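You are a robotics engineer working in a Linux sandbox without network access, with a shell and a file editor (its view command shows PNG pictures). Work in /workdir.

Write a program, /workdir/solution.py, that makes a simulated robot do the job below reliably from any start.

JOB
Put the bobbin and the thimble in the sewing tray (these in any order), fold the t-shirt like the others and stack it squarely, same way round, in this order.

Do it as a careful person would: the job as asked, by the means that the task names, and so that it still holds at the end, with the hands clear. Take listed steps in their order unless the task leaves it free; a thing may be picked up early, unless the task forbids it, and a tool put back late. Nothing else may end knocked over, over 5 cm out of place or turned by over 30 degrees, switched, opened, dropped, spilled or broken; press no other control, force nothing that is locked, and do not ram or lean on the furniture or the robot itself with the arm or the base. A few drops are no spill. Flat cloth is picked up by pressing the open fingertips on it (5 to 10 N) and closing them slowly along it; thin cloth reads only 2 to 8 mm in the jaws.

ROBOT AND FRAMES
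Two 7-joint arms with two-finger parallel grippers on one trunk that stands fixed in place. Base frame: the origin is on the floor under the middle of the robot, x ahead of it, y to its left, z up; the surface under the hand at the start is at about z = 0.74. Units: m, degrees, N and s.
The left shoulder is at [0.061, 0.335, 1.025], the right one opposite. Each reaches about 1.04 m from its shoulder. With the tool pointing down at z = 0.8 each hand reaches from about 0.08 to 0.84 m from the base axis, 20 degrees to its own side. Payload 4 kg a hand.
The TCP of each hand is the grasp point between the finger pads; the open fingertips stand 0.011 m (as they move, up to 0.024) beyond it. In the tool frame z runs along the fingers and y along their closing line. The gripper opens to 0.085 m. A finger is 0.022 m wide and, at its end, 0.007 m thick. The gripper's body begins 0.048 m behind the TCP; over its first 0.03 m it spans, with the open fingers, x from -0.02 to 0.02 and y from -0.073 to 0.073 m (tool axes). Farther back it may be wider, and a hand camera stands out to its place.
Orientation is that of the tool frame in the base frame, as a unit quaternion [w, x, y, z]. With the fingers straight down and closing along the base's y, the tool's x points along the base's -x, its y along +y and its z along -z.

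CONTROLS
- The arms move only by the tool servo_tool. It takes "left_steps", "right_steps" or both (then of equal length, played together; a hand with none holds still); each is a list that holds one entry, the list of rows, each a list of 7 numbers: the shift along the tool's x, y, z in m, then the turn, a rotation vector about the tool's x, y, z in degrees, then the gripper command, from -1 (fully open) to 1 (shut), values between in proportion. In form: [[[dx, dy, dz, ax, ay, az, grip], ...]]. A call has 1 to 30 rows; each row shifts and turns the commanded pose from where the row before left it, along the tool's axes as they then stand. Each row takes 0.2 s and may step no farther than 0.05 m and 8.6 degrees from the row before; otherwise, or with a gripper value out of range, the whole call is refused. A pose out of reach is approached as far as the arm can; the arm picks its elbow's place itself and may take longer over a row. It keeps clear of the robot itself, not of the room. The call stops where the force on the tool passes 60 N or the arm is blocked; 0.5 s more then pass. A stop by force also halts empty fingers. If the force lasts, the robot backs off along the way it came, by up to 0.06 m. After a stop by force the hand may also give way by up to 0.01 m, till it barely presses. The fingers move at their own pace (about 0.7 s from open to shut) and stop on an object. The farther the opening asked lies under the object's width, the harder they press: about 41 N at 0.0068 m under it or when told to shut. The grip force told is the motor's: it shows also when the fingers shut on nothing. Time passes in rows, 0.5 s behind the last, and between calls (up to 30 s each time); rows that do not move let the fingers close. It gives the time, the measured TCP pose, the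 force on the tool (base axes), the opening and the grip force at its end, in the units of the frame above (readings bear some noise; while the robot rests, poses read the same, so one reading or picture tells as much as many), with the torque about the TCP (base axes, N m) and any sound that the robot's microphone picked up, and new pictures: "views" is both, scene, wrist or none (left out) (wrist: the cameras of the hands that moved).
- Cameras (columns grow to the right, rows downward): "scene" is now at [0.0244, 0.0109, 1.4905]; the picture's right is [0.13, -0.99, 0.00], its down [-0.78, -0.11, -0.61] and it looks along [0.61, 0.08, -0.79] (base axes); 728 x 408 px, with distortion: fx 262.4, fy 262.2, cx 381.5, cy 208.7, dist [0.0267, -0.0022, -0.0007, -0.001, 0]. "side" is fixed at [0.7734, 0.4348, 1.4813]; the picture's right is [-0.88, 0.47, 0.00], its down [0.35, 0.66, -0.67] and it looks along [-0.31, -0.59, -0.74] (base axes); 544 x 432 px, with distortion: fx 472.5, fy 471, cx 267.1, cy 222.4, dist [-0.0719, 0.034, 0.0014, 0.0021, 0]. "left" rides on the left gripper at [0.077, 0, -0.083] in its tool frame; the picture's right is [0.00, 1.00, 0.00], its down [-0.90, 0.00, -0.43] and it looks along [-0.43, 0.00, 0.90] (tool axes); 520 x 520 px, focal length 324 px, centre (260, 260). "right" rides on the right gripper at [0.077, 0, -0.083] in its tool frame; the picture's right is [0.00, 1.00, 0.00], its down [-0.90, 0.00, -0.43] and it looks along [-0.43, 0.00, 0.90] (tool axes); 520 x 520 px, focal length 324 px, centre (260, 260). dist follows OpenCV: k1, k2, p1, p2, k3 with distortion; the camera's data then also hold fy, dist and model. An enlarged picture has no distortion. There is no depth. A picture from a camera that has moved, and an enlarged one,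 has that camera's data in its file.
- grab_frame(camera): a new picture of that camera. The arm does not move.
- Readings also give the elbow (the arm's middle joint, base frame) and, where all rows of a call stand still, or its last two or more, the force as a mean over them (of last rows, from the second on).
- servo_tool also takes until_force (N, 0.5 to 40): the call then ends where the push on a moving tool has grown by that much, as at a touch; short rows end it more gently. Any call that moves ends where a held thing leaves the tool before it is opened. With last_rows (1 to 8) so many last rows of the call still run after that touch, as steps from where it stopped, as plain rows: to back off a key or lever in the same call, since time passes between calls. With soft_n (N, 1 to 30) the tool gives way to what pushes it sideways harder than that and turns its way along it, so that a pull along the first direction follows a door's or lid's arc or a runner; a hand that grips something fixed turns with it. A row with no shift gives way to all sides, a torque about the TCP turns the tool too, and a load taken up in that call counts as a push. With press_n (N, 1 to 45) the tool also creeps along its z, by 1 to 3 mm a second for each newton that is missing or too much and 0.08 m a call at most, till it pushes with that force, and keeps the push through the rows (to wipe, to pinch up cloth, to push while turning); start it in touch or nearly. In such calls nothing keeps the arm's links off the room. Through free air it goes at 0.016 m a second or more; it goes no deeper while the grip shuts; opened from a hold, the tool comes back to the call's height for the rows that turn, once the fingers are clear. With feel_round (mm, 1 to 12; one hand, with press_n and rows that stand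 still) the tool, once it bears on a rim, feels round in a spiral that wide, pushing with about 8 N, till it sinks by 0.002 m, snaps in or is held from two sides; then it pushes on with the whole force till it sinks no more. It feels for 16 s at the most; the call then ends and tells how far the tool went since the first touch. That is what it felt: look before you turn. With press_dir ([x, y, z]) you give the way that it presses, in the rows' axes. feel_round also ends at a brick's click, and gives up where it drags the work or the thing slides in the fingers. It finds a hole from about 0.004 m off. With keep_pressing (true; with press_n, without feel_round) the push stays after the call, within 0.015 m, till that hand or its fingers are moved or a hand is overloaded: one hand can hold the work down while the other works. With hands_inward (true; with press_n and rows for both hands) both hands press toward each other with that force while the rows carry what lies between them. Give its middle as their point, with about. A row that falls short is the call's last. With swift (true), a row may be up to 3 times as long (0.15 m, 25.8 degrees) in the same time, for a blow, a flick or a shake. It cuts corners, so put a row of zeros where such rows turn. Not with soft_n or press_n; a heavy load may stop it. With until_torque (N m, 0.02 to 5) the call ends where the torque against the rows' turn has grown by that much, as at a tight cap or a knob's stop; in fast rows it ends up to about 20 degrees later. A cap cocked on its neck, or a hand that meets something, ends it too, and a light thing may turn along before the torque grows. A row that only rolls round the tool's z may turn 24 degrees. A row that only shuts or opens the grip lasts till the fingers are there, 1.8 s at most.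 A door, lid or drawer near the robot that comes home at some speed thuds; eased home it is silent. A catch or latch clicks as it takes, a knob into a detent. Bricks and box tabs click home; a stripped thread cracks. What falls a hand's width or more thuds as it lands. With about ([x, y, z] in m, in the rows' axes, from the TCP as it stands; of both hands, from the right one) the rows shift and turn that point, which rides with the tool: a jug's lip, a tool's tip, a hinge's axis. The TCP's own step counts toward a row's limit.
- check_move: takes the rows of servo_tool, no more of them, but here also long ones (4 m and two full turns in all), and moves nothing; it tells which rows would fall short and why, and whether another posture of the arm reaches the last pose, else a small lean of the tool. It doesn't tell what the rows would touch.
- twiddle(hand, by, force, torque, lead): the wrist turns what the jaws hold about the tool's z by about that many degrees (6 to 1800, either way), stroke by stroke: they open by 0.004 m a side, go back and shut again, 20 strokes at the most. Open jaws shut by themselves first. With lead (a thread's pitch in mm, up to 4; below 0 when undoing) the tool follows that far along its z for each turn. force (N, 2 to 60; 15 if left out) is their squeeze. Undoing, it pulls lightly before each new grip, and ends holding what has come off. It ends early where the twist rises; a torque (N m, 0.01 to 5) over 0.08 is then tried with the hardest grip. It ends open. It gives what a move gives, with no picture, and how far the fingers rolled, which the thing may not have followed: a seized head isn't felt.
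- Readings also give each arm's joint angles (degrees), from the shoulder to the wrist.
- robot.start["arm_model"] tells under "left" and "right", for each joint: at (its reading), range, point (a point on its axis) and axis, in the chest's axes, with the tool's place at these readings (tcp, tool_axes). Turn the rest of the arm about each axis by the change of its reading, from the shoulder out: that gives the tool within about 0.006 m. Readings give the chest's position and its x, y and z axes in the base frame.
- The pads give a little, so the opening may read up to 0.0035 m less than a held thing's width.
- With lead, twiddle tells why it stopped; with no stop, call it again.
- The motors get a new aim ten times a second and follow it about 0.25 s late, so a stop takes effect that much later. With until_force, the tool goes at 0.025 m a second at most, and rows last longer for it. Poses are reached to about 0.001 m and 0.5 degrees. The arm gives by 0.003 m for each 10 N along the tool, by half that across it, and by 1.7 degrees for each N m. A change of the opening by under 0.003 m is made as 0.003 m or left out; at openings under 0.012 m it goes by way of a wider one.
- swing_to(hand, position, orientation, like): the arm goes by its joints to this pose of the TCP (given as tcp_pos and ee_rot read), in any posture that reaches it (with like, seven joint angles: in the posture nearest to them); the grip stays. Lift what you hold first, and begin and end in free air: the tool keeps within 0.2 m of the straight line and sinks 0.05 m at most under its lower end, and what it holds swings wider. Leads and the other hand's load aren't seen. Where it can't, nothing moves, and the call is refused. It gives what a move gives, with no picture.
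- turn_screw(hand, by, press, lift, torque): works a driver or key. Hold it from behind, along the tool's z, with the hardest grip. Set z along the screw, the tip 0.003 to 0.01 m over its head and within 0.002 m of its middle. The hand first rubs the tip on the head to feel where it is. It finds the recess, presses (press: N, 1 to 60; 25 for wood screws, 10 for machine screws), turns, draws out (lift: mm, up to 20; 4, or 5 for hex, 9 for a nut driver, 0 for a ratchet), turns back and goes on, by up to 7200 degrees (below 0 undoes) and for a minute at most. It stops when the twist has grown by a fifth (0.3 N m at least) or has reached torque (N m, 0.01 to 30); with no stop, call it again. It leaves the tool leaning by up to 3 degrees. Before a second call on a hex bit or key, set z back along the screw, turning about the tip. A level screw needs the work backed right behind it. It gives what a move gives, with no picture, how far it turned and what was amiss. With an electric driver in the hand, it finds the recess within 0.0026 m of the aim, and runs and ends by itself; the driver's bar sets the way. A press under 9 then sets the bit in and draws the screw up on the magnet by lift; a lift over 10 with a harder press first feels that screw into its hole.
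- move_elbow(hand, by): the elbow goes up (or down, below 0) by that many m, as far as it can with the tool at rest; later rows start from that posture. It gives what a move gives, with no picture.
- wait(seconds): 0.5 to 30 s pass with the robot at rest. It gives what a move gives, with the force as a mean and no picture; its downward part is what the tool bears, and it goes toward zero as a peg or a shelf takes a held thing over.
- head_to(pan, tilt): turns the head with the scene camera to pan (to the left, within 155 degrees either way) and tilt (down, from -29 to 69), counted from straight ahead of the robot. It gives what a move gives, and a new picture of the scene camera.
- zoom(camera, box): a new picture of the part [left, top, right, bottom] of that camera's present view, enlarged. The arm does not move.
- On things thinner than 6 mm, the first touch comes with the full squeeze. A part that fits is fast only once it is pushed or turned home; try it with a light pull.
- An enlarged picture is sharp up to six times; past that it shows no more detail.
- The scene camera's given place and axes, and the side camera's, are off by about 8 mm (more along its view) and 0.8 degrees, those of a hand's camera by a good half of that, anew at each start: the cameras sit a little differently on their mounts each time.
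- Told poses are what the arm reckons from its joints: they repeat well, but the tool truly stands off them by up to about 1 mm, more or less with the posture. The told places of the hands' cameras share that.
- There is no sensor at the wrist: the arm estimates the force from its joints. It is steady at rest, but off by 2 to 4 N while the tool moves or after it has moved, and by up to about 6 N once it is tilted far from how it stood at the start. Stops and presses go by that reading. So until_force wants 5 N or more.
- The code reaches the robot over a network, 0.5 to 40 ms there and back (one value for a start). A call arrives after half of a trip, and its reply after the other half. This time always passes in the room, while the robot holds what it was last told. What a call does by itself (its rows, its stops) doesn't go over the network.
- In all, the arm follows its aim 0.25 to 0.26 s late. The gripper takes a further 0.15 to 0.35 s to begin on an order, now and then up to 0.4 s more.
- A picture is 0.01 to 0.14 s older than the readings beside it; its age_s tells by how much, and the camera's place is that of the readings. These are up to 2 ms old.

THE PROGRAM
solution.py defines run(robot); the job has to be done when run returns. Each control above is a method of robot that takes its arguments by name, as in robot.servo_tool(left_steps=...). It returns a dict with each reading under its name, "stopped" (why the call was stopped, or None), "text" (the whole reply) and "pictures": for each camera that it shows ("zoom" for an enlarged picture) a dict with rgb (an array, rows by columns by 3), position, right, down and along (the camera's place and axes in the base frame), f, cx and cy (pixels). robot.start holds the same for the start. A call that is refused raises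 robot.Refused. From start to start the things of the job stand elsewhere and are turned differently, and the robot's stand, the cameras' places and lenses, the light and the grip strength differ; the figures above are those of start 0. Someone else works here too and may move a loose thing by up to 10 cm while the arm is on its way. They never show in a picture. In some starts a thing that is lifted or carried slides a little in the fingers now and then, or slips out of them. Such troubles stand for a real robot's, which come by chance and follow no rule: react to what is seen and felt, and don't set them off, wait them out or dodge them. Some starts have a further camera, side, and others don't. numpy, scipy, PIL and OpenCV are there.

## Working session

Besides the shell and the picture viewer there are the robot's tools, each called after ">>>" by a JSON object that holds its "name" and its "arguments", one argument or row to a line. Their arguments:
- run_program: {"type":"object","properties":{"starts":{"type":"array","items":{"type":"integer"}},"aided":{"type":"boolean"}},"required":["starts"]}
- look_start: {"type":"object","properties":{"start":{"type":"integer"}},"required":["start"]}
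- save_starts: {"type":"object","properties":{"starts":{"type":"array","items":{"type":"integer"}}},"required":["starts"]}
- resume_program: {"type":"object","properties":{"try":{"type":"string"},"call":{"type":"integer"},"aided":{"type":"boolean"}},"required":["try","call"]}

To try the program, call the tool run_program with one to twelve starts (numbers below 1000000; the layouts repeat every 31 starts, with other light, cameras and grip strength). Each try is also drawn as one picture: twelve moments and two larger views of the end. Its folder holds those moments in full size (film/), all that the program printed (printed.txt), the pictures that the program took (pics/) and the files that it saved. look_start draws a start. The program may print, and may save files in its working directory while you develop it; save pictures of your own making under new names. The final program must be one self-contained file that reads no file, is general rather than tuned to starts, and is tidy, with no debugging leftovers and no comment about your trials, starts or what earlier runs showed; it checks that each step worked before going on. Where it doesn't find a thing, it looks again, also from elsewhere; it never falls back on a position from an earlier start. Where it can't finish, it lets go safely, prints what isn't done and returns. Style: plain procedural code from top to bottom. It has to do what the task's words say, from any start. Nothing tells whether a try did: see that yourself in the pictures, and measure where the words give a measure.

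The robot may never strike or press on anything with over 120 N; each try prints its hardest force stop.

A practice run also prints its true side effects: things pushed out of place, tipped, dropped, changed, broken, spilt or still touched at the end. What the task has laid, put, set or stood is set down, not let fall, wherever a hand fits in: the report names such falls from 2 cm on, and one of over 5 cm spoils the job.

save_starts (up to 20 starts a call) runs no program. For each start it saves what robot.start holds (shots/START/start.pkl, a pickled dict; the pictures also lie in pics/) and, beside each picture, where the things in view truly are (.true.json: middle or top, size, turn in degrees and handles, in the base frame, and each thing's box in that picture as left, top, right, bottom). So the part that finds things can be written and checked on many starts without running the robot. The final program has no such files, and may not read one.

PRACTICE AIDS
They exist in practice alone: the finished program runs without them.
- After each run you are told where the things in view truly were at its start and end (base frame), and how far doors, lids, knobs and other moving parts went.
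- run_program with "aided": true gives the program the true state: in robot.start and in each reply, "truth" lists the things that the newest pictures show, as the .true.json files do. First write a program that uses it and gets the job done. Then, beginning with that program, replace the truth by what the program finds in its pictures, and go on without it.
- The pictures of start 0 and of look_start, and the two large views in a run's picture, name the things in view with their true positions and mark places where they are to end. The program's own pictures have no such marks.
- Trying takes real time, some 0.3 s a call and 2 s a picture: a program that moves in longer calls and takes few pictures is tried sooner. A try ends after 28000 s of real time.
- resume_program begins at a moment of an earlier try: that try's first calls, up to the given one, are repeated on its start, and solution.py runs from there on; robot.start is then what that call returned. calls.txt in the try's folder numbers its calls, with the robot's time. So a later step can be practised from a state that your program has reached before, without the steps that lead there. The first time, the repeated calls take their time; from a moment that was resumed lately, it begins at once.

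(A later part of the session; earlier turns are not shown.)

```bash
cd /workdir && cat src/e_zfold.py src/f_run.py dev/hooks.py dev/var.py
```

```text
# ---------------------------------------------------------------- folding

def pat(robot, pats, height):
    """Presses the cloth down to that height with the open fingertips. Each pat is a place, the direction of the line
    through both fingers and their opening."""
    routes = []
    for hand in sorted(HANDS, key=lambda h: norm(pats[0][0] - shoulder(h))):
        keys = [key(place, height + up, direction + 90, give) for place, direction, _ in pats
                for up, give in ((0.045, FIRM), (0, PINCH), (0.045, FIRM))]
        routes.append(plan({hand: [(0, [raised(keys[0], 0.05)] + keys + [raised(keys[-1], 0.05)])]}))
        if routes[-1][0] < 10:
            break
    route = min(routes, key=lambda route: route[0])
    trace("pat", route[0], route[3])  #D
    if route[0] >= UNSAFE:
        return
    (hand, way), = set_out(robot, route).items()
    for i, (_, _, width) in enumerate(pats):
        above, down, up = way[3 * i + 1:3 * i + 4]
        down[2] += tip_beyond_tcp(width) - TIP + 0.011 * np.sin(np.radians(norm(down[4:])))
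        state["grip"][hand] = grip_for(width)
        glide(robot, {hand: [above, raised(down, 0.015)]}, 0.02)
        glide(robot, {hand: [raised(down, -0.004)]}, 0.005, until_force=T("patn", 9))
        glide(robot, {hand: [up]})
    glide(robot, {hand: way[-1:]})


def fold_side(robot, lie, outline, side, layers):
    """Folds one side of the shirt, with its sleeve, onto the back."""
    inward = -side * heading(lie[1] - 90)
    corners = corners_of(outline)
    holds = {"left": (SLEEVE_TIP, T("sum_s", 0.168), 0.01 + layers), "right": (HEM_CORNER, T("sum_h", 0.145), 0.008)}
    options, bites = {}, {}
    for hand, (point, mirror, low) in holds.items():
        flat = placed(point * [side, 1], *lie)
        corner = min(corners, key=lambda c: norm(c[1] - flat) - 0.0002 * c[0])
        if norm(corner[1] - flat) > 0.06:
            return False
        bites[hand], options[hand] = corner_bites(outline, corner, T("w", 0.028), T("inset", 0.013)), []
        for bite in bites[hand]:
            start = bite[0] + flat - corner[1]
            across, up = unplaced(start, *lie)
            end = placed((side * mirror - across, up), *lie)
            keys = taking_keys(bite, hand == "left", heading(lie[1]) * (1 if hand == "left" else -1), 0.004)
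            yaw, top, lean = keys[0][3], T("hk", 0.3) * norm(end - start) / 2 + 0.012, -T("lean", 45) * inward
            keys += [key(start, 0.016, yaw, LOOSE), key(start + (end - start) * 0.5, top + 0.004, yaw, LOOSE, 0.4 * lean),
                     key(start + (end - start) * 0.85, top * 0.6 + low, yaw, LOOSE, 0.8 * lean), key(end, low, yaw, FIRM, lean)]
            hinge = abs(heading(bite[1]) @ inward)
            options[hand].append((T("pin_" + hand, 3) * (1 - hinge), keys + leaving_keys(keys[-1], T("comb", 0.03) * inward)))
    route = plan(options)
    trace_route("side", route, bites)  #D
    spots = take_cloth(robot, route, bites)
    if spots is None:
        return False
    done = carry(robot, stretch_of(spots, 4, 8), 0.02)
    let_go(robot, HANDS, stretch_of(spots, 8) if done else None)
    return done


def widths_of(outline, lie, rows):
    """Where the cloth ends on either side, at these distances up from the hem."""
    local = unplaced(outline, *lie)
    bands = [local[abs(local[:, 1] - row) < 0.005, 0] for row in rows]
    return np.array([(band.min(), band.max()) if len(band) else (0.0, 0.0) for band in bands])


def squared_up(outline, lie):
    """The lie that runs up the middle of a folded piece from its lower end, and the piece's length and width."""
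    ups = unplaced(outline, *lie)[:, 1]
    rows = np.arange(ups.min() + 0.03, ups.max() - 0.035, 0.005)
    widths = widths_of(outline, lie, rows)
    slope, offset = np.polyfit(rows, widths.mean(1), 1)
    lie = placed((offset, 0), *lie), lie[1] - np.degrees(slope)
    local = unplaced(outline, *lie)
    ends = local[abs(abs(local[:, 0]) - 0.04) < 0.018, 1]
    low, high = np.median(ends[ends < rows.mean()]), np.percentile(ends[ends > rows.mean()], 75)
    return (placed((0, low), *lie), lie[1]), high - low, np.diff(widths).mean()


def fold_sides(robot, lie, outline):
    """Folds the flat shirt to a strip. Gives its lie and outline."""
    rim = along_edges(SHIRT)
    for side, layers in ((-1, 0.0), (1, 0.007)):
        fold_side(robot, lie, outline, side, layers)
        if T("sidepat", 0): pat(robot, [(placed((side * 0.062, up), *lie), lie[1], 0.05) for up in (0.04, 0.14, 0.25)[:T("sidepat", 0)]], 0.003)
        outline, views = see_shirt(robot, placed(SHIRT_MIDDLE, *lie), lie[1], 0.4, 0.006)
        rim = rim[side * rim[:, 0] < 0.055]
        lie, misses = fit_shape(rim, outline, lie)
        widths = widths_of(outline, lie, np.arange(0.02, 0.3, 0.045))
        trace_top("side%d" % side, views, outline, placed(rim, *lie), (lie, misses.mean(), widths.T))  #D
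    return lie, outline


def fold_hem(robot, lie, outline):
    """Folds the strip's lower half up over its upper half."""
    lie, length, width = squared_up(outline, lie)
    up = heading(lie[1])
    options, bites = {}, {}
    for hand, side in zip(HANDS, (-1, 1)):
        edge = abs(widths_of(outline, lie, [0.02])[0, (side + 1) // 2])
        bites[hand] = [bite_at(outline, placed((side * across, along), *lie), lie[1] + 180 + side * turned, T("w2", 0.03))
                       for across, along, turned in ((edge - 0.021, 0, 0), (edge - 0.012, 0.004, 40), (edge, 0.014, 90))]
        options[hand] = []
        for cost, bite in zip(T("hemcost", (0, 3, 6)), bites[hand]):
            keys = taking_keys(bite, hand == "left", side * heading(lie[1] - 90), 0.008)
            across, along = unplaced(bite[0], *lie)
            start, end = bite[0], placed((across, length - T("short", 0.033) - along), *lie)
            yaw, lean = keys[0][3], -35 * up
            keys += [key(start + (end - start) * share, height, yaw, LOOSE, part * lean)
                     for share, height, part in ((0.2, 0.068, 0), (0.5, 0.11, 0.3), (0.82, 0.08, 0.8), (1, 0.026, 1))]
            options[hand].append((cost, keys + leaving_keys(keys[-1], 0.02 * up)))
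    route = plan(options)
    trace_route("hem", route, bites)  #D
    spots = take_cloth(robot, route, bites, 7, T("slide2", 0.0))
    if spots is None:
        return False
    done = carry(robot, stretch_of(spots, 4, 8), 0.025)
    let_go(robot, HANDS, stretch_of(spots, 8) if done else None)
    return done


# ---------------------------------------------------------------- stacking

def free_room(points):
    """How far the points lie inside the free part of the table."""
    return np.minimum.reduce([on_table(points, 0.015), on_table(points, None) - 0.04, clutter_gap(points),
                              box_gap(points, state["tray"]), box_gap(points, state["pile"])])


def slide(robot, start, end, turned, level=0.0):
    """Presses two fingertips on the folded shirt at start and slides it to end, turning it on the way."""
    low = level + 0.008 + tip_beyond_tcp(0.07) - TIP
    options = [(0, [key(start, low + 0.12, yaw, FIRM), key(start, low, yaw, PINCH),
                    key(end, low, yaw + turned, PINCH), key(end, low + 0.12, yaw + turned, FIRM)]) for yaw in (0, 60, 120)]
    (hand, way), = set_out(robot, plan({"right": options})).items()
    state["grip"][hand] = grip_for(0.07)
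    glide(robot, {hand: [raised(way[1], 0.02)]})
    glide(robot, {hand: [raised(way[1], -0.01)]}, 0.005, until_force=6)
    way[2, 2] = here(hand)[2]
    play(robot, spread({hand: between(here(hand), way[2], 16)}), press_n=6)
    glide(robot, {hand: way[3:]})


def better_lies(lie, length):
    """Lies to which the folded shirt can be slid and where the right hand has room to come in low, the best first."""
    start = placed((0, length / 2), *lie)
    centres = grid_round(start, 0.22, 0.01).reshape(-1, 2)
    rim, fits = along_edges(np.array([(1, 1), (-1, 1), (-1, -1), (1, -1)]) * [0.08, length / 2], 0.02), []
    for angle in state["table"][0] + np.arange(50, 135, 8.0):
        turned = wrap(angle - lie[1])
        rooms = [free_room(placed(rim, (start + (centres - start) * share)[:, None], lie[1] + turned * share)).min(1) for share in (0.33, 0.66, 1)]
        wrists = centres - (length / 2 + 0.27) * heading(angle)
        reach = norm(wrists - shoulder("right"))
        lacks = [0.008 - np.min(rooms, 0), 0.1 - on_table(wrists, None), reach - 0.66, 0.36 - reach, 0.04 - box_gap(centres - 0.16 * heading(angle), state["pile"])]
        cost = 200 * np.maximum(lacks, 0).sum(0) + norm(centres - start) / 0.1 + abs(turned) / 40
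        fits.append((cost.min(), centres[cost.argmin()] - length / 2 * heading(angle), angle))
    return [fit[1:] for fit in sorted(fits, key=lambda fit: fit[0])[:3]]


def see_bundle(robot, lie):
    """Gives the lie of the folded shirt, from its fold to its collar, and its length and width."""
    outline, views = see_shirt(robot, placed((0, 0.085), *lie), lie[1], 0.33, 0.013)
    lie, length, width = squared_up(outline, lie)
    trace_top("bundle", views, outline, [lie[0]], lie, length, width)  #D
    return lie, length, width


def plan_stacking(hand, lie, length):
    """A way that slides one finger under the fold, lifts the shirt by it and lays it, turned over, on the pile."""
    centre, angle, size = state["pile"]
    up, forward = heading(lie[1]), heading(angle)
    yaw, turned = lie[1] + 90, wrap(angle - lie[1] - 180)
    under, tilt = T("under", 0.03), T("scoop", 55)
    held = under + 0.011
    hang = length - held + 0.015
    ahead, above = 0.025 * np.cos(np.radians(tilt)), 0.027 * np.sin(np.radians(tilt)) - 0.001
    keys = [key(lie[0] + (along + ahead) * up, height + above, yaw, give, part * tilt * up)
            for along, height, give, part in ((-0.012, 0.08, FIRM, 0.8), (-0.012, 0.006, (1, 2, 2), 1), (under, 0, (1, 2, 2), 1))]
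    over = lie[0] + (length - 0.03) * up
    land, end, low = size[0] / 2 + T("land", 0.012), held - length / 2 + T("end", 0.0), T("low3", 0.028)
    keys += [key(lie[0] + (held + 0.025) * up, 0.085, yaw, LOOSE, tilt / 2 * up), key(over, hang + 0.015, yaw, LOOSE)]
    keys += [key(over + (centre + land * forward - over) * share, hang + 0.075, yaw + turned * share, FREE) for share in (0.2, 0.6)]
    lay = [(land, hang + 0.03, 0), (land - 0.005, hang - 0.005, 0.1)]
    lay += [(land + (end - land) * np.sin(a), low + (hang - 0.005 - low) * np.cos(a) ** 1.2, a / 1.57) for a in np.radians([30, 60, 90])]
    routes = []
    for lean in T("lean3", (45, 28, 10)):
        laying = [key(centre + along * forward, PILE_HEIGHT + height, yaw + turned, (3, 5, 20), part * lean * forward) for along, height, part in lay]
        routes.append(plan({hand: [((45 - lean) / 10, keys + laying + leaving_keys(laying[-1], -T("comb3", 0.04) * forward))]}))
        if routes[-1][0] < 8:
            break
    return min(routes, key=lambda route: route[0])


def stack(robot, lie, length):
    """Takes the folded shirt by its fold and lays it on the pile, front up."""
    route = plan_stacking("right", lie, length)
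    if route[0] > 12:
        trace_route("stack0", route)  #D
        cost, goal = min(((plan_stacking("right", goal, length)[0], goal) for goal in better_lies(lie, length)), key=lambda option: option[0])
        trace("goal", cost, goal)  #D
        if cost < route[0] - 4:
            slide(robot, placed((0, length / 2), *lie), placed((0, length / 2), *goal), wrap(goal[1] - lie[1]))
            lie, length, _ = see_bundle(robot, goal)
            route = plan_stacking("right", lie, length)
    trace_route("stack", route)  #D
    (hand, way), = set_out(robot, route).items()
    state["grip"][hand] = grip_for(0.04)
    glide(robot, {hand: way[1:2]}, 0.02)
    glide(robot, {hand: [raised(here(hand), -0.014)]}, 0.002, until_force=5)
    way[2, 2] = here(hand)[2] + 0.001
    glide(robot, {hand: way[2:3]}, 0.01)
    hold_still(robot, {hand: 0})
    trace("scooped", opening(hand), way[2])  #D
    done = opening(hand) > 0.003 and carry(robot, {hand: way[3:8]})
    if done:
        hold_still(robot, {hand: 0}, 3)
        done = carry(robot, {hand: way[8:12]}, 0.02)
    let_go(robot, [hand], {hand: way[12:]} if done else None, T("open3", 0.03))
    return done


def smooth(robot):
    """Pats the shirt on the pile flat, from its middle to its fold."""
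    centre, angle, _ = state["pile"]
    pat(robot, [(centre + along * heading(angle), angle + 90, width) for along, width in T("pats", ((0.0, 0.08), (-0.035, 0.03), (-0.035, 0.085), (-0.062, 0.03), (-0.062, 0.085)))], PILE_HEIGHT + 0.002)


# ---------------------------------------------------------------- the job

def run(robot):
    begin(robot)
    trace_begin(robot)  #D
    try:
        views = survey(robot)
        state["heap"] = shirt_outline(views, state["middle"], 0.003).mean(0)
        left_out = put_parts_in_tray(robot, views)
        trace("left out", left_out)  #D
        if T("stop", 0): return  #D
        lie, outline = spread_shirt(robot)
        lie, outline = fold_sides(robot, lie, outline)
        fold_hem(robot, lie, outline)
        lie, length, width = see_bundle(robot, (placed((0, 0.15), *lie), lie[1]))
        stack(robot, lie, length)
        trace_end(robot, "pre")  #D
        smooth(robot)
        trace_end(robot)  #D
        travel(robot, {})
    except GiveUp as reason:
        print("Not done:", reason)
        trace("GIVEUP", reason)  #D
    except Exception: trace(traceback.format_exc()); print("EXC")  #D
import time,os,sys,traceback,pickle
DRY=os.environ.get('DRY')
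LOG=sys.stdout if DRY else open('log.txt','w')
np.set_printoptions(precision=3,suppress=True,linewidth=220)
VAR={258.6:0,305.5:1,298.8:2,258.7:3,296.9:4,303.3:5,278.3:6,256.9:7,318.1:8,301.4:9,298.1:10,248.9:11}
TUNE={}
def T(n,d): return TUNE.get(n,d)
def fmt(a):
    if isinstance(a,(float,np.floating)): return '%.4g'%a
    if isinstance(a,(list,tuple)): return '('+' '.join(fmt(x) for x in a)+')'
    return str(a).replace('\n','') if isinstance(a,np.ndarray) else str(a)
def trace(*a): print('%.0f'%state['now']['time'],*[fmt(x) for x in a],file=LOG,flush=True)
def thing(n,r=None):
    for t in (r or state['now']).get('truth',[]):
        if t['name']==n: return t
def trace_begin(robot):
    state['robot']=robot;state['t0']=time.time();state['n']=0;f=robot.start['pictures']['scene']['f']
    TUNE.update(variant(VAR.get(f,int(round(f*10))),f in VAR));trace('TUNE',TUNE)
def topview(v,c,r=0.26,res=0.001,h=0.006,marks=(),angle=0):
    g=grid_round((0,0),r,res)[::-1,::-1];g=c+g[...,:1]*heading(angle)+g[...,1:]*heading(angle+90)
    im=np.zeros(g.shape[:2]+(3,),np.uint8)
    for w in v[::-1]:
        p=project(w,at_height(g,h)).astype(np.float32);ok=np.isfinite(sample(w,'bright',at_height(g,h)))
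        im[ok]=cv2.remap(w['rgb'][...,::-1].copy(),p[...,0],p[...,1],cv2.INTER_LINEAR)[ok]
    for pts,col in marks:
        pts=np.atleast_2d(pts)
        for q in pts:
            x,y=(q-c)@heading(angle),(q-c)@heading(angle+90);cv2.circle(im,(int(round((r-y)/res)),int(round((r-x)/res))),0 if len(pts)>30 else 3,col,-1)
    return im
def dev_relief(views,c,r,res,angle=0,top=0.11):
    g=grid_round((0,0),r,res)[::-1,::-1];g=c+g[...,:1]*heading(angle)+g[...,1:]*heading(angle+90);L=np.arange(-0.002,top,0.002);S=[]
    for v in views:
        b=np.log(v['rgb'].astype(np.float32).sum(2)+20);v['fine']=np.where(np.isfinite(v['bright']),cv2.GaussianBlur(b,(0,0),0.8)-cv2.GaussianBlur(b,(0,0),4),np.nan).astype(np.float32)
    B=lambda x:cv2.GaussianBlur(x,(0,0),0.005/res)
    for l in L:
        p=[np.nan_to_num(sample(v,'fine',at_height(g,l))) for v in views]
        S.append(cv2.GaussianBlur(np.mean([B(a*b)/np.sqrt(B(a*a)*B(b*b)+1e-10) for a,b in itertools.combinations(p,2)],0),(0,0),1.5))
    return ndimage.median_filter(L[np.argmax(S,0)],5)
def heat(H,size): return cv2.resize(cv2.applyColorMap((np.clip(H/0.05,0,1)*255).astype(np.uint8),cv2.COLORMAP_TURBO),(size,size),interpolation=cv2.INTER_NEAREST)
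def trace_survey(views):
    trace('mount',[np.r_[m[:3]*1000,np.degrees(m[3:])].round(1) for m in state['mount'].values()],'table',state['table'],[-o for n,o in state['walls']],'tray',state['tray'],'pile',state['pile'],'rest',[r[0] for r in state['rest'].values()])
    if DRY: return
    pickle.dump(({k:v for k,v in state.items() if k not in('robot','clutter','now')},[{k:v[k] for k in('camera','position')} for v in views]),open('state.pkl','wb'))
    g,h=state['heights'];a=topview(views[::-1][2:]+views[-2:],state['middle'],0.8,0.003,0);cv2.imwrite('map.jpg',np.hstack([a,heat(h[::-1,::-1]/6,len(a))]))
def trace_top(tag,views,outline,marks,*more):
    t=thing('baby t-shirt');trace(tag,*more,'top',t and t['top_z'])
    if DRY: return
    c=(outline.max(0)+outline.min(0))/2;r=0.14 if tag in('heap','bundle') else 0.24;state['n']+=1
    a=topview(views,c,r,r/240,marks=[(outline[::2],(255,0,0)),(np.array(marks),(0,0,255))])
    cv2.imwrite('%s_%d.jpg'%(tag,state['n']),a);cv2.imwrite('%sH_%d.jpg'%(tag,state['n']),heat(dev_relief(views,c,r,0.0015,top=0.07),len(a)))
def trace_route(tag,route,bites=None):
    trace('route',tag,route[0],route[3],'real %.0f'%(time.time()-state['t0']),bites and [bites[h][route[3][h]][1] for h in bites])
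    if route[0]>=UNSAFE or DRY and route[0]>15:
        hs=list(route[1]);c=np.array([route[1][h] for h in hs]);n=legs_of(c,0.05,12);w=cut(c,n);f=safety({h:w[i][None] for i,h in enumerate(hs)},{**{h:state['rest'][h][1] for h in HANDS},**route[2]})[0][0]
        nm=[h[0]+'.'+x for h in hs for x in['reach']+['J%d'%j for j in range(1,8)]+['table','back','side'][:1+len(state['walls'])]+['clutter']];nm+=['arms']*99;leg=np.repeat(np.arange(1,len(n)+1),n)
        trace('worst',sorted({nm[j]:'%s %.1f@%d'%(nm[j],f[:,j].min(),leg[f[:,j].argmin()]) for j in np.argsort(-f.min(0)) if f[:,j].min()<0.2}.values()))
    for h,k in route[1].items(): trace('   ',h,' '.join('(%.0f,%.0f,%.0f)'%tuple(x[3:]) for x in k))
def trace_side(tag,lie):
    if DRY: return
    robot=state['robot'];c=(here('left')[:3]+here('right')[:3])/2-[0,0,0.17]
    for cam in('side','scene'):
        if cam not in robot.start['pictures']: continue
        v=view_of(robot.start,cam);u=project(v,c);h=0.24*v['lens'][0,0]/norm(c-v['position']);H,W=v['rgb'].shape[:2];h=min(h,H/2-1);u=np.clip(u,[h,h],[W-h,H-h])
        cv2.imwrite('%s_%s.jpg'%(tag,cam),robot.zoom(camera=cam,box=[int(u[0]-h),int(u[1]-h),int(u[0]+h),int(u[1]+h)])['pictures']['zoom']['rgb'][...,::-1])
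def trace_end(robot,tag='end'):
    c,a,size=state['pile'];vs=[]
    for d in(a+90,a-90): vs+=look(robot,c,0.33,None,10*heading(d),'right')
    t=thing('baby t-shirt');trace('END',t and {k:t[k] for k in t if k in('corners','top_z','neck')},'real %.0f'%(time.time()-state['t0']))
    if DRY: return
    box=along_edges(np.array([c+i*size[0]/2*heading(a)+j*size[1]/2*heading(a+90) for i,j in((1,1),(-1,1),(-1,-1),(1,-1))]),0.002)
    im=topview(vs[::-1],c,0.14,0.28/480,0.06,[(box,(255,0,0))],a);cv2.imwrite(tag+'.jpg',im);cv2.imwrite(tag+'H.jpg',heat(dev_relief(vs,c,0.14,0.0012,a)-0.04,len(im)))
def variant(v,known):
    t={}
    t.update([{},{'sidepat':3},{'sidepat':1,'comb':0.04,'combup':0.006}][v%3])
    t.update([{},{'low3':0.04,'open3':0.05}][v//3%2])
    return t
```

```bash
cd /workdir && cat src/b_sight.py src/c_scene.py
```

```text
# ---------------------------------------------------------------- cameras

WOOD = np.array([0.35, 0.24])        # the table's yellow and red tint, to which each camera is balanced


def view_of(reply, camera):
    """A picture with its camera's data, two tints of each pixel and a mask of what the robot leaves in sight."""
    shot = reply["pictures"][camera]
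    logs = np.log(cv2.GaussianBlur(shot["rgb"].astype(np.float32), (0, 0), 0.8) + 8)
    tints = np.stack([logs[..., 1] - logs[..., 2], logs[..., 0] - logs[..., 1]], -1)
    view = {"camera": camera, "rgb": shot["rgb"], "position": np.array(shot["position"], float),
            "axes": np.array([shot["right"], shot["down"], shot["along"]], float).T,
            "lens": np.array([[shot["f"], 0, shot["cx"]], [0, shot.get("fy", shot["f"]), shot["cy"]], [0, 0, 1]], float),
            "dist": np.array(shot.get("dist", np.zeros(5)), float), "bright": logs[..., 1].copy()}
    clear = np.ones(logs.shape[:2], np.uint8)
    if camera in HANDS:
        clear[305:, :150] = clear[305:, 360:] = clear[475:] = 0
    for hand in set(HANDS) - {camera}:
        joints = np.array(reply[hand + "_joint angles"], float)
        middles = np.vstack([balls(hand, joints), chain(hand, joints)[0][:2]])
        depths = (middles - view["position"]) @ view["axes"][:, 2]
        for pixel, depth, radius in zip(project(view, middles), depths, np.r_[np.maximum(RADII, 0.04), 0.06, 0.06]):
            if depth > 0.08:
                cv2.circle(clear, tuple(int(p) for p in pixel), int(shot["f"] * (radius + 0.012) / depth), 0, -1)
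    woody = tints[(clear > 0) & (abs(tints - WOOD) < [0.24, 0.2]).all(-1) & (tints.sum(-1) > 0.33)]
    casts = state["casts"].setdefault(camera, [])
    if len(woody) > 5000:
        casts.append(np.median(woody, 0) - WOOD)
    yellow, red = np.moveaxis(tints - (np.median(casts, 0) if casts else 0), -1, 0).astype(np.float32)
    warmth, bright = yellow + red, view["bright"]
    around = cv2.medianBlur((np.clip(warmth, 0, 1) * 255).astype(np.uint8), 41) / 255
    grey = warmth < np.where(around > 0.1, np.minimum(0.6 * around, 0.36), 0.36)
    glare = (logs[..., 0] > np.log(250)) & (logs[..., 2] < np.log(240)) & (yellow > 0.08) & (yellow < 0.57) & ~grey
    wood = glare | (abs(yellow - WOOD[0]) < 0.22) & (abs(red - WOOD[1]) < 0.17) & (warmth > 0.33)
    cloth = ndimage.binary_dilation(yellow > 0.72, iterations=5, mask=yellow > 0.58).astype(np.uint8)
    cloth = ndimage.binary_fill_holes(cv2.morphologyEx(cloth, cv2.MORPH_CLOSE, np.ones((7, 7))))
    lit = bright > np.median(bright[wood | cloth]) - 0.62
    kinds = {"cloth": cloth, "blue": (yellow < -0.35) & (red < 0), "pink": (red - yellow > 0.36) & (red > 0.2),
             "metal": grey & lit & (yellow > -0.2) & (red < 0.22), "bare": wood & lit}
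    low = (kinds["bare"] | cloth).astype(np.uint8)
    kinds["low"] = cv2.erode(cv2.morphologyEx(low, cv2.MORPH_CLOSE, np.ones((4, 4))), np.ones((7, 7)))
    for name, layer in {"yellow": yellow, "red": red, "bright": bright, **kinds}.items():
        view[name] = np.where(clear > 0, layer, np.nan).astype(np.float32)
    return view


def placement(view, mount=None):
    """The camera's place and axes, put right by what is known of its mount."""
    mount = state["mount"].get(view["camera"], np.zeros(6)) if mount is None else mount
    return view["position"] + view["axes"] @ mount[:3], view["axes"] @ turn(mount[3:])


def project(view, points):
    position, axes = placement(view)
    local = (np.asarray(points, float) - position) @ axes
    x, y = np.moveaxis(np.clip(local[..., :2] / np.maximum(local[..., 2:], 1e-3), -2.5, 2.5), -1, 0)
    k1, k2, p1, p2, k3 = view["dist"]
    r = x * x + y * y
    bent = np.stack([x * k + 2 * p1 * x * y + p2 * (r + 2 * x * x), y * k + p1 * (r + 2 * y * y) + 2 * p2 * x * y], -1)
    return bent * np.diag(view["lens"])[:2] + view["lens"][:2, 2]


def sight_lines(view, pixels):
    """Unit directions through the pixels, in the camera's own axes."""
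    flat = cv2.undistortPoints(np.asarray(pixels, float).reshape(-1, 1, 2), view["lens"], view["dist"])[:, 0]
    lines = np.c_[flat, np.ones(len(flat))]
    return lines / norm(lines)[:, None]


def on_level(view, pixels, height):
    """Where the sight lines through the pixels meet the level that far above the table."""
    position, axes = placement(view)
    lines = sight_lines(view, pixels) @ axes.T
    return (position + lines * ((TABLE_Z + height - position[2]) / np.minimum(lines[:, 2], -1e-3))[:, None])[:, :2]


def sample(view, layer, points):
    """One layer of the view at the pixels that show these points (rows, columns, 3); NaN where none does."""
    pixels = project(view, points).astype(np.float32)
    return cv2.remap(view[layer], pixels[..., 0], pixels[..., 1], cv2.INTER_LINEAR, borderValue=np.nan)


def behind(view, points, height, level):
    """Where the view's sight lines through the points at that height meet the other level."""
    eye = placement(view)[0]
    return eye[:2] + (points - eye[:2]) * (eye[2] - TABLE_Z - level) / (eye[2] - TABLE_Z - height)


def agreed(views, kind, points, unseen=0.0):
    """How far all the views that show each point agree that it is of this kind, from 0 to 1."""
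    return np.nan_to_num(np.fmin.reduce([sample(view, kind, points) for view in views]), nan=unseen)


def grid_round(centre, half, cell):
    steps = np.arange(-half, half + cell / 2, cell)
    return np.asarray(centre)[:2] + np.stack(np.meshgrid(steps, steps, indexing="ij"), -1)


def viewpoint(target, distance, yaw, slant):
    """The spot from which a hand's camera has the target in the part of its picture that the fingers leave free.
    The line of sight slants as a lean does."""
    lean = slant - 11 * heading(yaw)
    sight = np.array([-0.077, 0, 0.083 + TIP]) - distance * np.array([-0.19, 0, 0.98])
    return np.array([*(at_height(target, 0.0) + tool_axes(yaw, lean) @ sight), yaw, *lean])


def look(robot, target, distance, yaw=None, slant=(0.0, 0.0), hand=None):
    """A list with a hand's picture of the target, as nearly as asked as is safe, or an empty one. The picture's
    columns run along the yaw."""
    hand = hand or state["eye"]
    other = HANDS[1 - HANDS.index(hand)]
    middle = middle_yaw(hand, target)
    yaws = [middle, middle + 60] if yaw is None else [middle + wrap(yaw - middle, 180), middle + wrap(yaw - middle + 90, 180) * 0.5]
    options = []
    for yaw, size, way in [(yaws[0], 0, 0)] + list(itertools.product(yaws, (8, 16, 26, 38), range(0, 360, 45))):
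        where = viewpoint(target, distance, yaw, np.asarray(slant) + size * heading(middle + 180 + way))
        joints = {hand: elbow_up(hand, where), other: state["rest"][other][1]}
        margin = safety({hand: where[None, None]}, joints)[0].min()
        options.append((size + 14 * (yaw != yaws[0]) + 10 * max(1.5 - margin, 0) + UNSAFE * (margin < 0), where, joints[hand]))
        if options[-1][0] == size < 20:
            break
    cost, where, joints = min(options, key=lambda option: option[0])
    if cost >= UNSAFE:
        return []
    travel(robot, {hand: (where, joints)})
    return [view_of(hold_still(robot, {hand: 0.085}, views="wrist"), hand)]


def calibrate(views):
    """Finds how the cameras truly sit on their mounts, so that the sight lines to the same marks meet."""
    sift, marks = cv2.SIFT_create(1500, contrastThreshold=0.012), []
    for view in views:
        grey = cv2.cvtColor(view["rgb"], cv2.COLOR_RGB2GRAY)
        points, looks = sift.detectAndCompute(cv2.GaussianBlur(grey, (0, 0), 0.7), np.isfinite(view["bright"]).astype(np.uint8))
        marks.append((sight_lines(view, np.array([p.pt for p in points]) - 0.25), looks))
    pairs = []
    for i in range(len(views)):
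        for j in range(i):
            found = cv2.BFMatcher().knnMatch(marks[i][1], marks[j][1], k=2)
            a, b = np.array([(m.queryIdx, m.trainIdx) for m, n in found if m.distance < 0.8 * n.distance] + [(0, 0)]).T
            pairs.append([views[i], marks[i][0][a], views[j], marks[j][0][b]])
    cameras = sorted({view["camera"] for view in views})
    doubt = np.array([0.005] * 3 + [0.008] * 3)

    def meeting(mounts, one, a, two, b):
        mounts = dict(zip(cameras, mounts.reshape(-1, 6) * doubt))
        (p, first), (q, second) = placement(one, mounts[one["camera"]]), placement(two, mounts[two["camera"]])
        a, b = a @ first.T, b @ second.T
        across = np.cross(a, b)
        size = np.maximum(norm(across), 1e-6)
        return across @ (q - p) / size, p[2] + a[:, 2] * (np.cross(q - p, b) * across).sum(1) / size ** 2 - TABLE_Z

    mounts = np.zeros(6 * len(cameras))
    for limit in (0.02, 0.005, 0.002):
        kept = []
        for one, a, two, b in pairs:
            gap, height = meeting(mounts, one, a, two, b)
            good = (abs(gap) < limit) & (height > -0.005 - limit) & (height < 0.12)
            kept.append((one, a[good], two, b[good]))
        mounts = least_squares(lambda m: np.concatenate([meeting(m, *pair)[0] * 4 / limit for pair in kept] + [m]),
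                               mounts, loss="soft_l1").x
    state["mount"].update(zip(cameras, mounts.reshape(-1, 6) * doubt))


# ---------------------------------------------------------------- the table and what is on it

TRAY_HEIGHT = 0.028
PILE_HEIGHT = 0.04


def find_table(views):
    """Finds the table's direction, the walls that stand at its edges and its front edge."""
    grid = grid_round(state["middle"], 0.85, 0.004)
    points = at_height(grid, 0.0)
    edges, outward, warmths = [], [], []
    for view in views:
        warmth = np.clip(sample(view, "yellow", points) + sample(view, "red", points), 0.1, 0.62)
        slope = np.nan_to_num(-np.stack(np.gradient(cv2.GaussianBlur(warmth, (0, 0), 1.5)), -1))
        edge = (norm(slope) > 0.04) & (norm(grid - view["position"][:2]) < 2.2 * (view["position"][2] - TABLE_Z))
        edge &= norm(slope) > 0.85 * ndimage.maximum_filter(norm(slope), 3)
        edges.append(grid[edge])
        outward.append(bearing(slope[edge]))
        warmths.append(warmth)
    edges, outward = np.vstack(edges), np.concatenate(outward)
    warm = cv2.erode(np.nan_to_num(np.fmin.reduce(warmths)), np.ones((7, 7))) > 0.48
    wood = max(blobs(warm & (norm(grid - state["middle"]) < 0.5), grid), key=len)[::5]

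    def wall_toward(angle):
        """The longest straight border between wood and grey with no wood beyond it: its length and its offset."""
        offsets = edges[abs(wrap(outward - angle)) < 15] @ heading(angle)
        offsets = offsets[offsets > np.percentile(wood @ heading(angle), 98) - 0.01]
        if len(offsets) < 20:
            return 0, 0.0
        counts = np.exp(-((offsets[::5, None] - offsets) / 0.007) ** 2).sum(1)
        return counts.max(), np.median(offsets[abs(offsets - offsets[::5][counts.argmax()]) < 0.01])

    fits = []
    for angle in state["table"][0] + np.arange(-4, 4, 0.2) if state["walls"] else bearing(state["middle"]) + np.arange(-50, 50, 0.5):
        back, side = (*wall_toward(angle), angle), max((*wall_toward(angle + more), angle + more) for more in (-90, 90))
        fits.append((np.sqrt(back[0]) + np.sqrt(side[0]), back, side))
    angle = max(fits)[1][2]
    walls = [(-heading(toward), -offset) for length, offset, toward in max(fits)[1:] if length > 25]
    for normal, offset in state["walls"]:
        if not any(abs(normal @ found[0]) > 0.9 for found in walls):
            walls.append((normal, offset + 0.025))
    state["walls"] = sorted(walls, key=lambda wall: wall[0] @ heading(angle))
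    if not walls or state["walls"][0][0] @ heading(angle) > -0.9:
        raise GiveUp("the table's far edge is not to be seen")

    depths = -state["walls"][0][1] - np.arange(0.4, 0.9, 0.002)
    across = state["middle"] @ heading(angle + 90) + np.arange(-0.5, 0.5, 0.005)
    strip = depths[:, None, None] * heading(angle) + across[:, None] * heading(angle + 90)
    steps = []
    for view in views:
        colour = np.stack([sample(view, layer, at_height(strip, 0.0)) for layer in ("bright", "yellow", "red")], -1)
        step = np.minimum(norm((np.roll(colour, 3, 0) - np.roll(colour, -3, 0)) * [1, 2, 2]), 0.25)
        steps.append(step * np.roll(sample(view, "bare", at_height(strip, 0.0)), 4, 0))
    steps = np.where(on_table(strip, None) > 0, steps, np.nan)
    score = np.nansum(steps, (0, 2)) / (np.isfinite(steps).sum((0, 2)) + 40)
    state["table"] = angle, depths[5:-5][score[5:-5].argmax()]


def blobs(mask, grid):
    """The pieces of a mask over a grid, each as its points."""
    labels, count = ndimage.label(mask)
    return [grid[box][labels[box] == i + 1] for i, box in enumerate(ndimage.find_objects(labels))]


def find_work(views):
    """The middle of the cloth on the table, roughly."""
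    grid = grid_round((0.6, 0.0), 0.9, 0.005)
    cloth = cv2.erode(agreed(views, "cloth", at_height(grid, 0.02)), np.ones((7, 7))) > 0.5
    pieces = [piece for piece in blobs(cloth, grid) if len(piece) > 120]
    return np.vstack(pieces).mean(0) if pieces else None


def on_table(points, front=0.0):
    """How far inside the walls the points lie and, unless front is None, inside the front edge moved out by that."""
    gaps = [points @ normal - offset for normal, offset in state["walls"]]
    if front is not None:
        gaps.append(points @ heading(state["table"][0]) - state["table"][1] + front)
    return np.min(gaps, 0)


# A "box" is a rectangle on the table: its middle, the direction of its length, and its length and width.

def box_gap(points, box):
    """How far the points lie outside the box; below 0 inside it."""
    centre, angle, size = box
    beyond = abs((points - centre) @ np.array([heading(angle), heading(angle + 90)]).T) - np.asarray(size) / 2
    return norm(np.maximum(beyond, 0)) + np.minimum(beyond.max(-1), 0)


def find_tray(views, near, within):
    """The box of the tray's rim, or None."""
    grid = grid_round(near, within, 0.002)
    blue = ndimage.binary_closing(agreed(views, "blue", at_height(grid, TRAY_HEIGHT)) > 0.5, iterations=2)
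    pieces = [piece for piece in blobs(ndimage.binary_fill_holes(blue), grid) if 2000 < len(piece) < 5000]
    if not pieces:
        return None
    centre, size, angle = cv2.minAreaRect(min(pieces, key=lambda piece: norm(piece.mean(0) - near)).astype(np.float32))
    return np.array(centre), angle + 90 * (size[1] > size[0]), np.sort(size)[::-1]


def find_pile(views, near, within):
    """The box of the top shirt of the pile, lengthwise toward its collar, or None."""
    grid = grid_round(near, within, 0.002)
    prints = [piece.mean(0) for piece in blobs(agreed(views, "pink", at_height(grid, PILE_HEIGHT - 0.004)) > 0.5, grid) if len(piece) > 220]
    round_it = 0.05 * heading(np.arange(0, 360, 5.0))[None]
    prints = [place for place in prints if agreed(views, "cloth", at_height(place + round_it, PILE_HEIGHT - 0.004)).mean() > 0.8]
    if not prints:
        return None
    centre = flower = min(prints, key=lambda place: norm(place - near))
    out, across = np.arange(0.06, 0.125, 0.001), np.arange(-0.06, 0.061, 0.003)

    def border(angle):
        """How sharply the cloth ends in that direction, and where."""
        strip = centre + out[:, None, None] * heading(angle) + across[:, None] * heading(angle + 90)
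        share = agreed(views, "cloth", at_height(strip, PILE_HEIGHT - 0.01)).mean(1)
        drop = -np.gradient(ndimage.gaussian_filter1d(share, 2.0))
        return drop.max(), out[drop.argmax()]

    for _ in range(2):
        borders = np.array([border(angle) for angle in range(360)]).reshape(4, 90, 2)
        angle = int(ndimage.gaussian_filter1d(borders[..., 0].sum(0), 2.0, mode="wrap").argmax())
        reaches = borders[:, angle, 1]
        centre = centre + reaches @ heading(angle + np.arange(0, 360, 90)) / 2
    sizes = reaches + np.roll(reaches, 2)

    # The collar's seams show as fine lines on one side of the print.
    seams = np.zeros(4)
    for side, view in itertools.product(range(4), views):
        ring = flower + np.arange(0.039, 0.06, 0.001)[:, None, None] * heading(angle + 90 * side + np.arange(-25, 25, 1.0))
        shade = cv2.GaussianBlur(sample(view, "bright", at_height(ring, PILE_HEIGHT - 0.004)), (0, 0), 4, sigmaY=1)
        seams[side] += np.nan_to_num(abs(np.diff(shade, 2, axis=0)).mean(), nan=0.002)
    side = int(seams.argmax())
    trace("pile", centre, angle + 90 * side, sizes, seams * 1000 / len(views), flower - centre)  #D
    return centre, wrap(angle + 90.0 * side), np.array([sizes[side], sizes[side - 1]])


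def map_clutter(views):
    """Maps what else stands on the table: a thing can only be where no picture shows the table through it."""
    cell = 0.01
    grid = grid_round(state["middle"], 0.8, cell)
    solid, heights = (on_table(grid) > 0.025) & (box_gap(grid, state["tray"]) > 0.02) & (box_gap(grid, state["pile"]) > 0.02), np.zeros(grid.shape[:2])
    for level in np.arange(0.0, 0.32, cell):
        solid &= np.nan_to_num(np.fmax.reduce([sample(view, "low", at_height(grid, level)) for view in views])) < 0.5
        if level == 0:
            labels = ndimage.label(ndimage.binary_dilation(solid))[0]
            solid &= np.bincount(labels[solid], minlength=labels.max() + 1)[labels] > 30
        heights[solid] = level + cell
    state["heights"] = grid, heights
    mark_obstacles()


def mark_obstacles():
    """Turns the clutter, the tray and the pile into distances for the arms to keep."""
    grid, heights = state["heights"]
    cell = grid[1, 0, 0] - grid[0, 0, 0]
    heights = np.maximum.reduce([heights, TRAY_HEIGHT * (box_gap(grid, state["tray"]) < 0), PILE_HEIGHT * (box_gap(grid, state["pile"]) < 0)])
    empty = np.arange(0.0, 0.6, cell) >= heights[..., None]
    distances = ndimage.distance_transform_edt(empty) - ndimage.distance_transform_edt(~empty) - np.where(empty, 0.3, -0.7)
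    state["clutter"] = at_height(grid[0, 0], 0.0), cell, distances * cell


def clutter_gap(points):
    """How far the points on the table lie from the clutter."""
    grid, heights = state["heights"]
    cell = grid[1, 0, 0] - grid[0, 0, 0]
    distances = ndimage.distance_transform_edt(heights == 0) * cell - cell / 2
    return ndimage.map_coordinates(distances, np.moveaxis((points - grid[0, 0]) / cell, -1, 0), order=1, mode="nearest")


def choose_rests():
    """Gives each hand a place to wait, near the robot and away from the work."""
    state["rest"] = {}
    for hand, side in zip(HANDS, (1, -1)):
        options = []
        for outward, height in itertools.product((20, 5, -10, -25, -40), (0.28, 0.34)):
            place = shoulder(hand) + 0.34 * heading(state["table"][0] + side * outward)
            where = spot(place, height, middle_yaw(hand, place))
            joints = elbow_up(hand, where)
            options.append((min(safety({hand: where[None, None]}, {hand: joints})[0].min(), 1.5), where, joints))
        state["rest"][hand] = max(options, key=lambda option: option[0])[1:]


def survey(robot):
    """Looks the table over with all cameras. Finds its edges, the tray, the pile and the clutter; gives the views."""
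    views = [view_of(robot.start, camera) for camera in ("scene",) + HANDS]
    for pan in (0, -35, 35, -70, 70, None):
        state["middle"] = find_work(views)
        if state["middle"] is not None:
            break
        if pan is None:
            raise GiveUp("no shirts are to be seen")
        views.append(view_of(note(robot.head_to(pan=pan, tilt=50)), "scene"))
    find_table(views)
    choose_rests()
    middle, (angle, front) = state["middle"], state["table"]
    state["eye"] = eye = min(HANDS, key=lambda hand: norm(middle - shoulder(hand)))
    other = HANDS[1 - HANDS.index(eye)]
    ahead = heading(angle)
    roomy = max((heading(angle + 90), heading(angle - 90)), key=lambda way: on_table(middle + 0.5 * way))
    edge = middle - ahead * (middle @ ahead - front)
    far, views = [view for view in views if view["camera"] == "scene"], []
    for hand, depth, aside, distance, turned, slant in (
            (other, 0.2, 0.38, 0.42, 0, 0), (other, 0.52, 0.38, 0.44, 0, 20), (other, 0.27, 0.25, 0.38, 75, 0),
            (eye, 0.17, 0.0, 0.42, 0, 0), (eye, 0.52, 0.0, 0.44, 0, 20), (eye, 0.25, 0.17, 0.4, 80, 0), (eye, 0.28, -0.05, 0.34, -60, 5)):
        views += look(robot, edge + depth * ahead + aside * roomy, distance, angle + turned, slant * ahead, hand)
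        if aside == 0 and depth < 0.2:
            far.append(view_of(robot.grab_frame(camera="scene") | {k: state["now"][k] for k in ("left_joint angles", "right_joint angles")}, "scene"))
    calibrate(views)
    find_table(views)
    state["doubt"] = 0.005
    state["tray"], state["pile"] = find_tray(views, middle, 0.7), find_pile(views, middle, 0.4)
    for name, finder in (("tray", find_tray), ("pile", find_pile)):
        rough = state[name] or finder(far, middle, 0.7)
        if rough and not state[name]:
            state[name] = finder(look(robot, rough[0], 0.35) or far, rough[0], 0.2)
        if not state[name]:
            raise GiveUp("the %s is not to be found" % name)
    map_clutter(views + far)
    choose_rests()
    trace_survey(views + far)  #D
    return views
```

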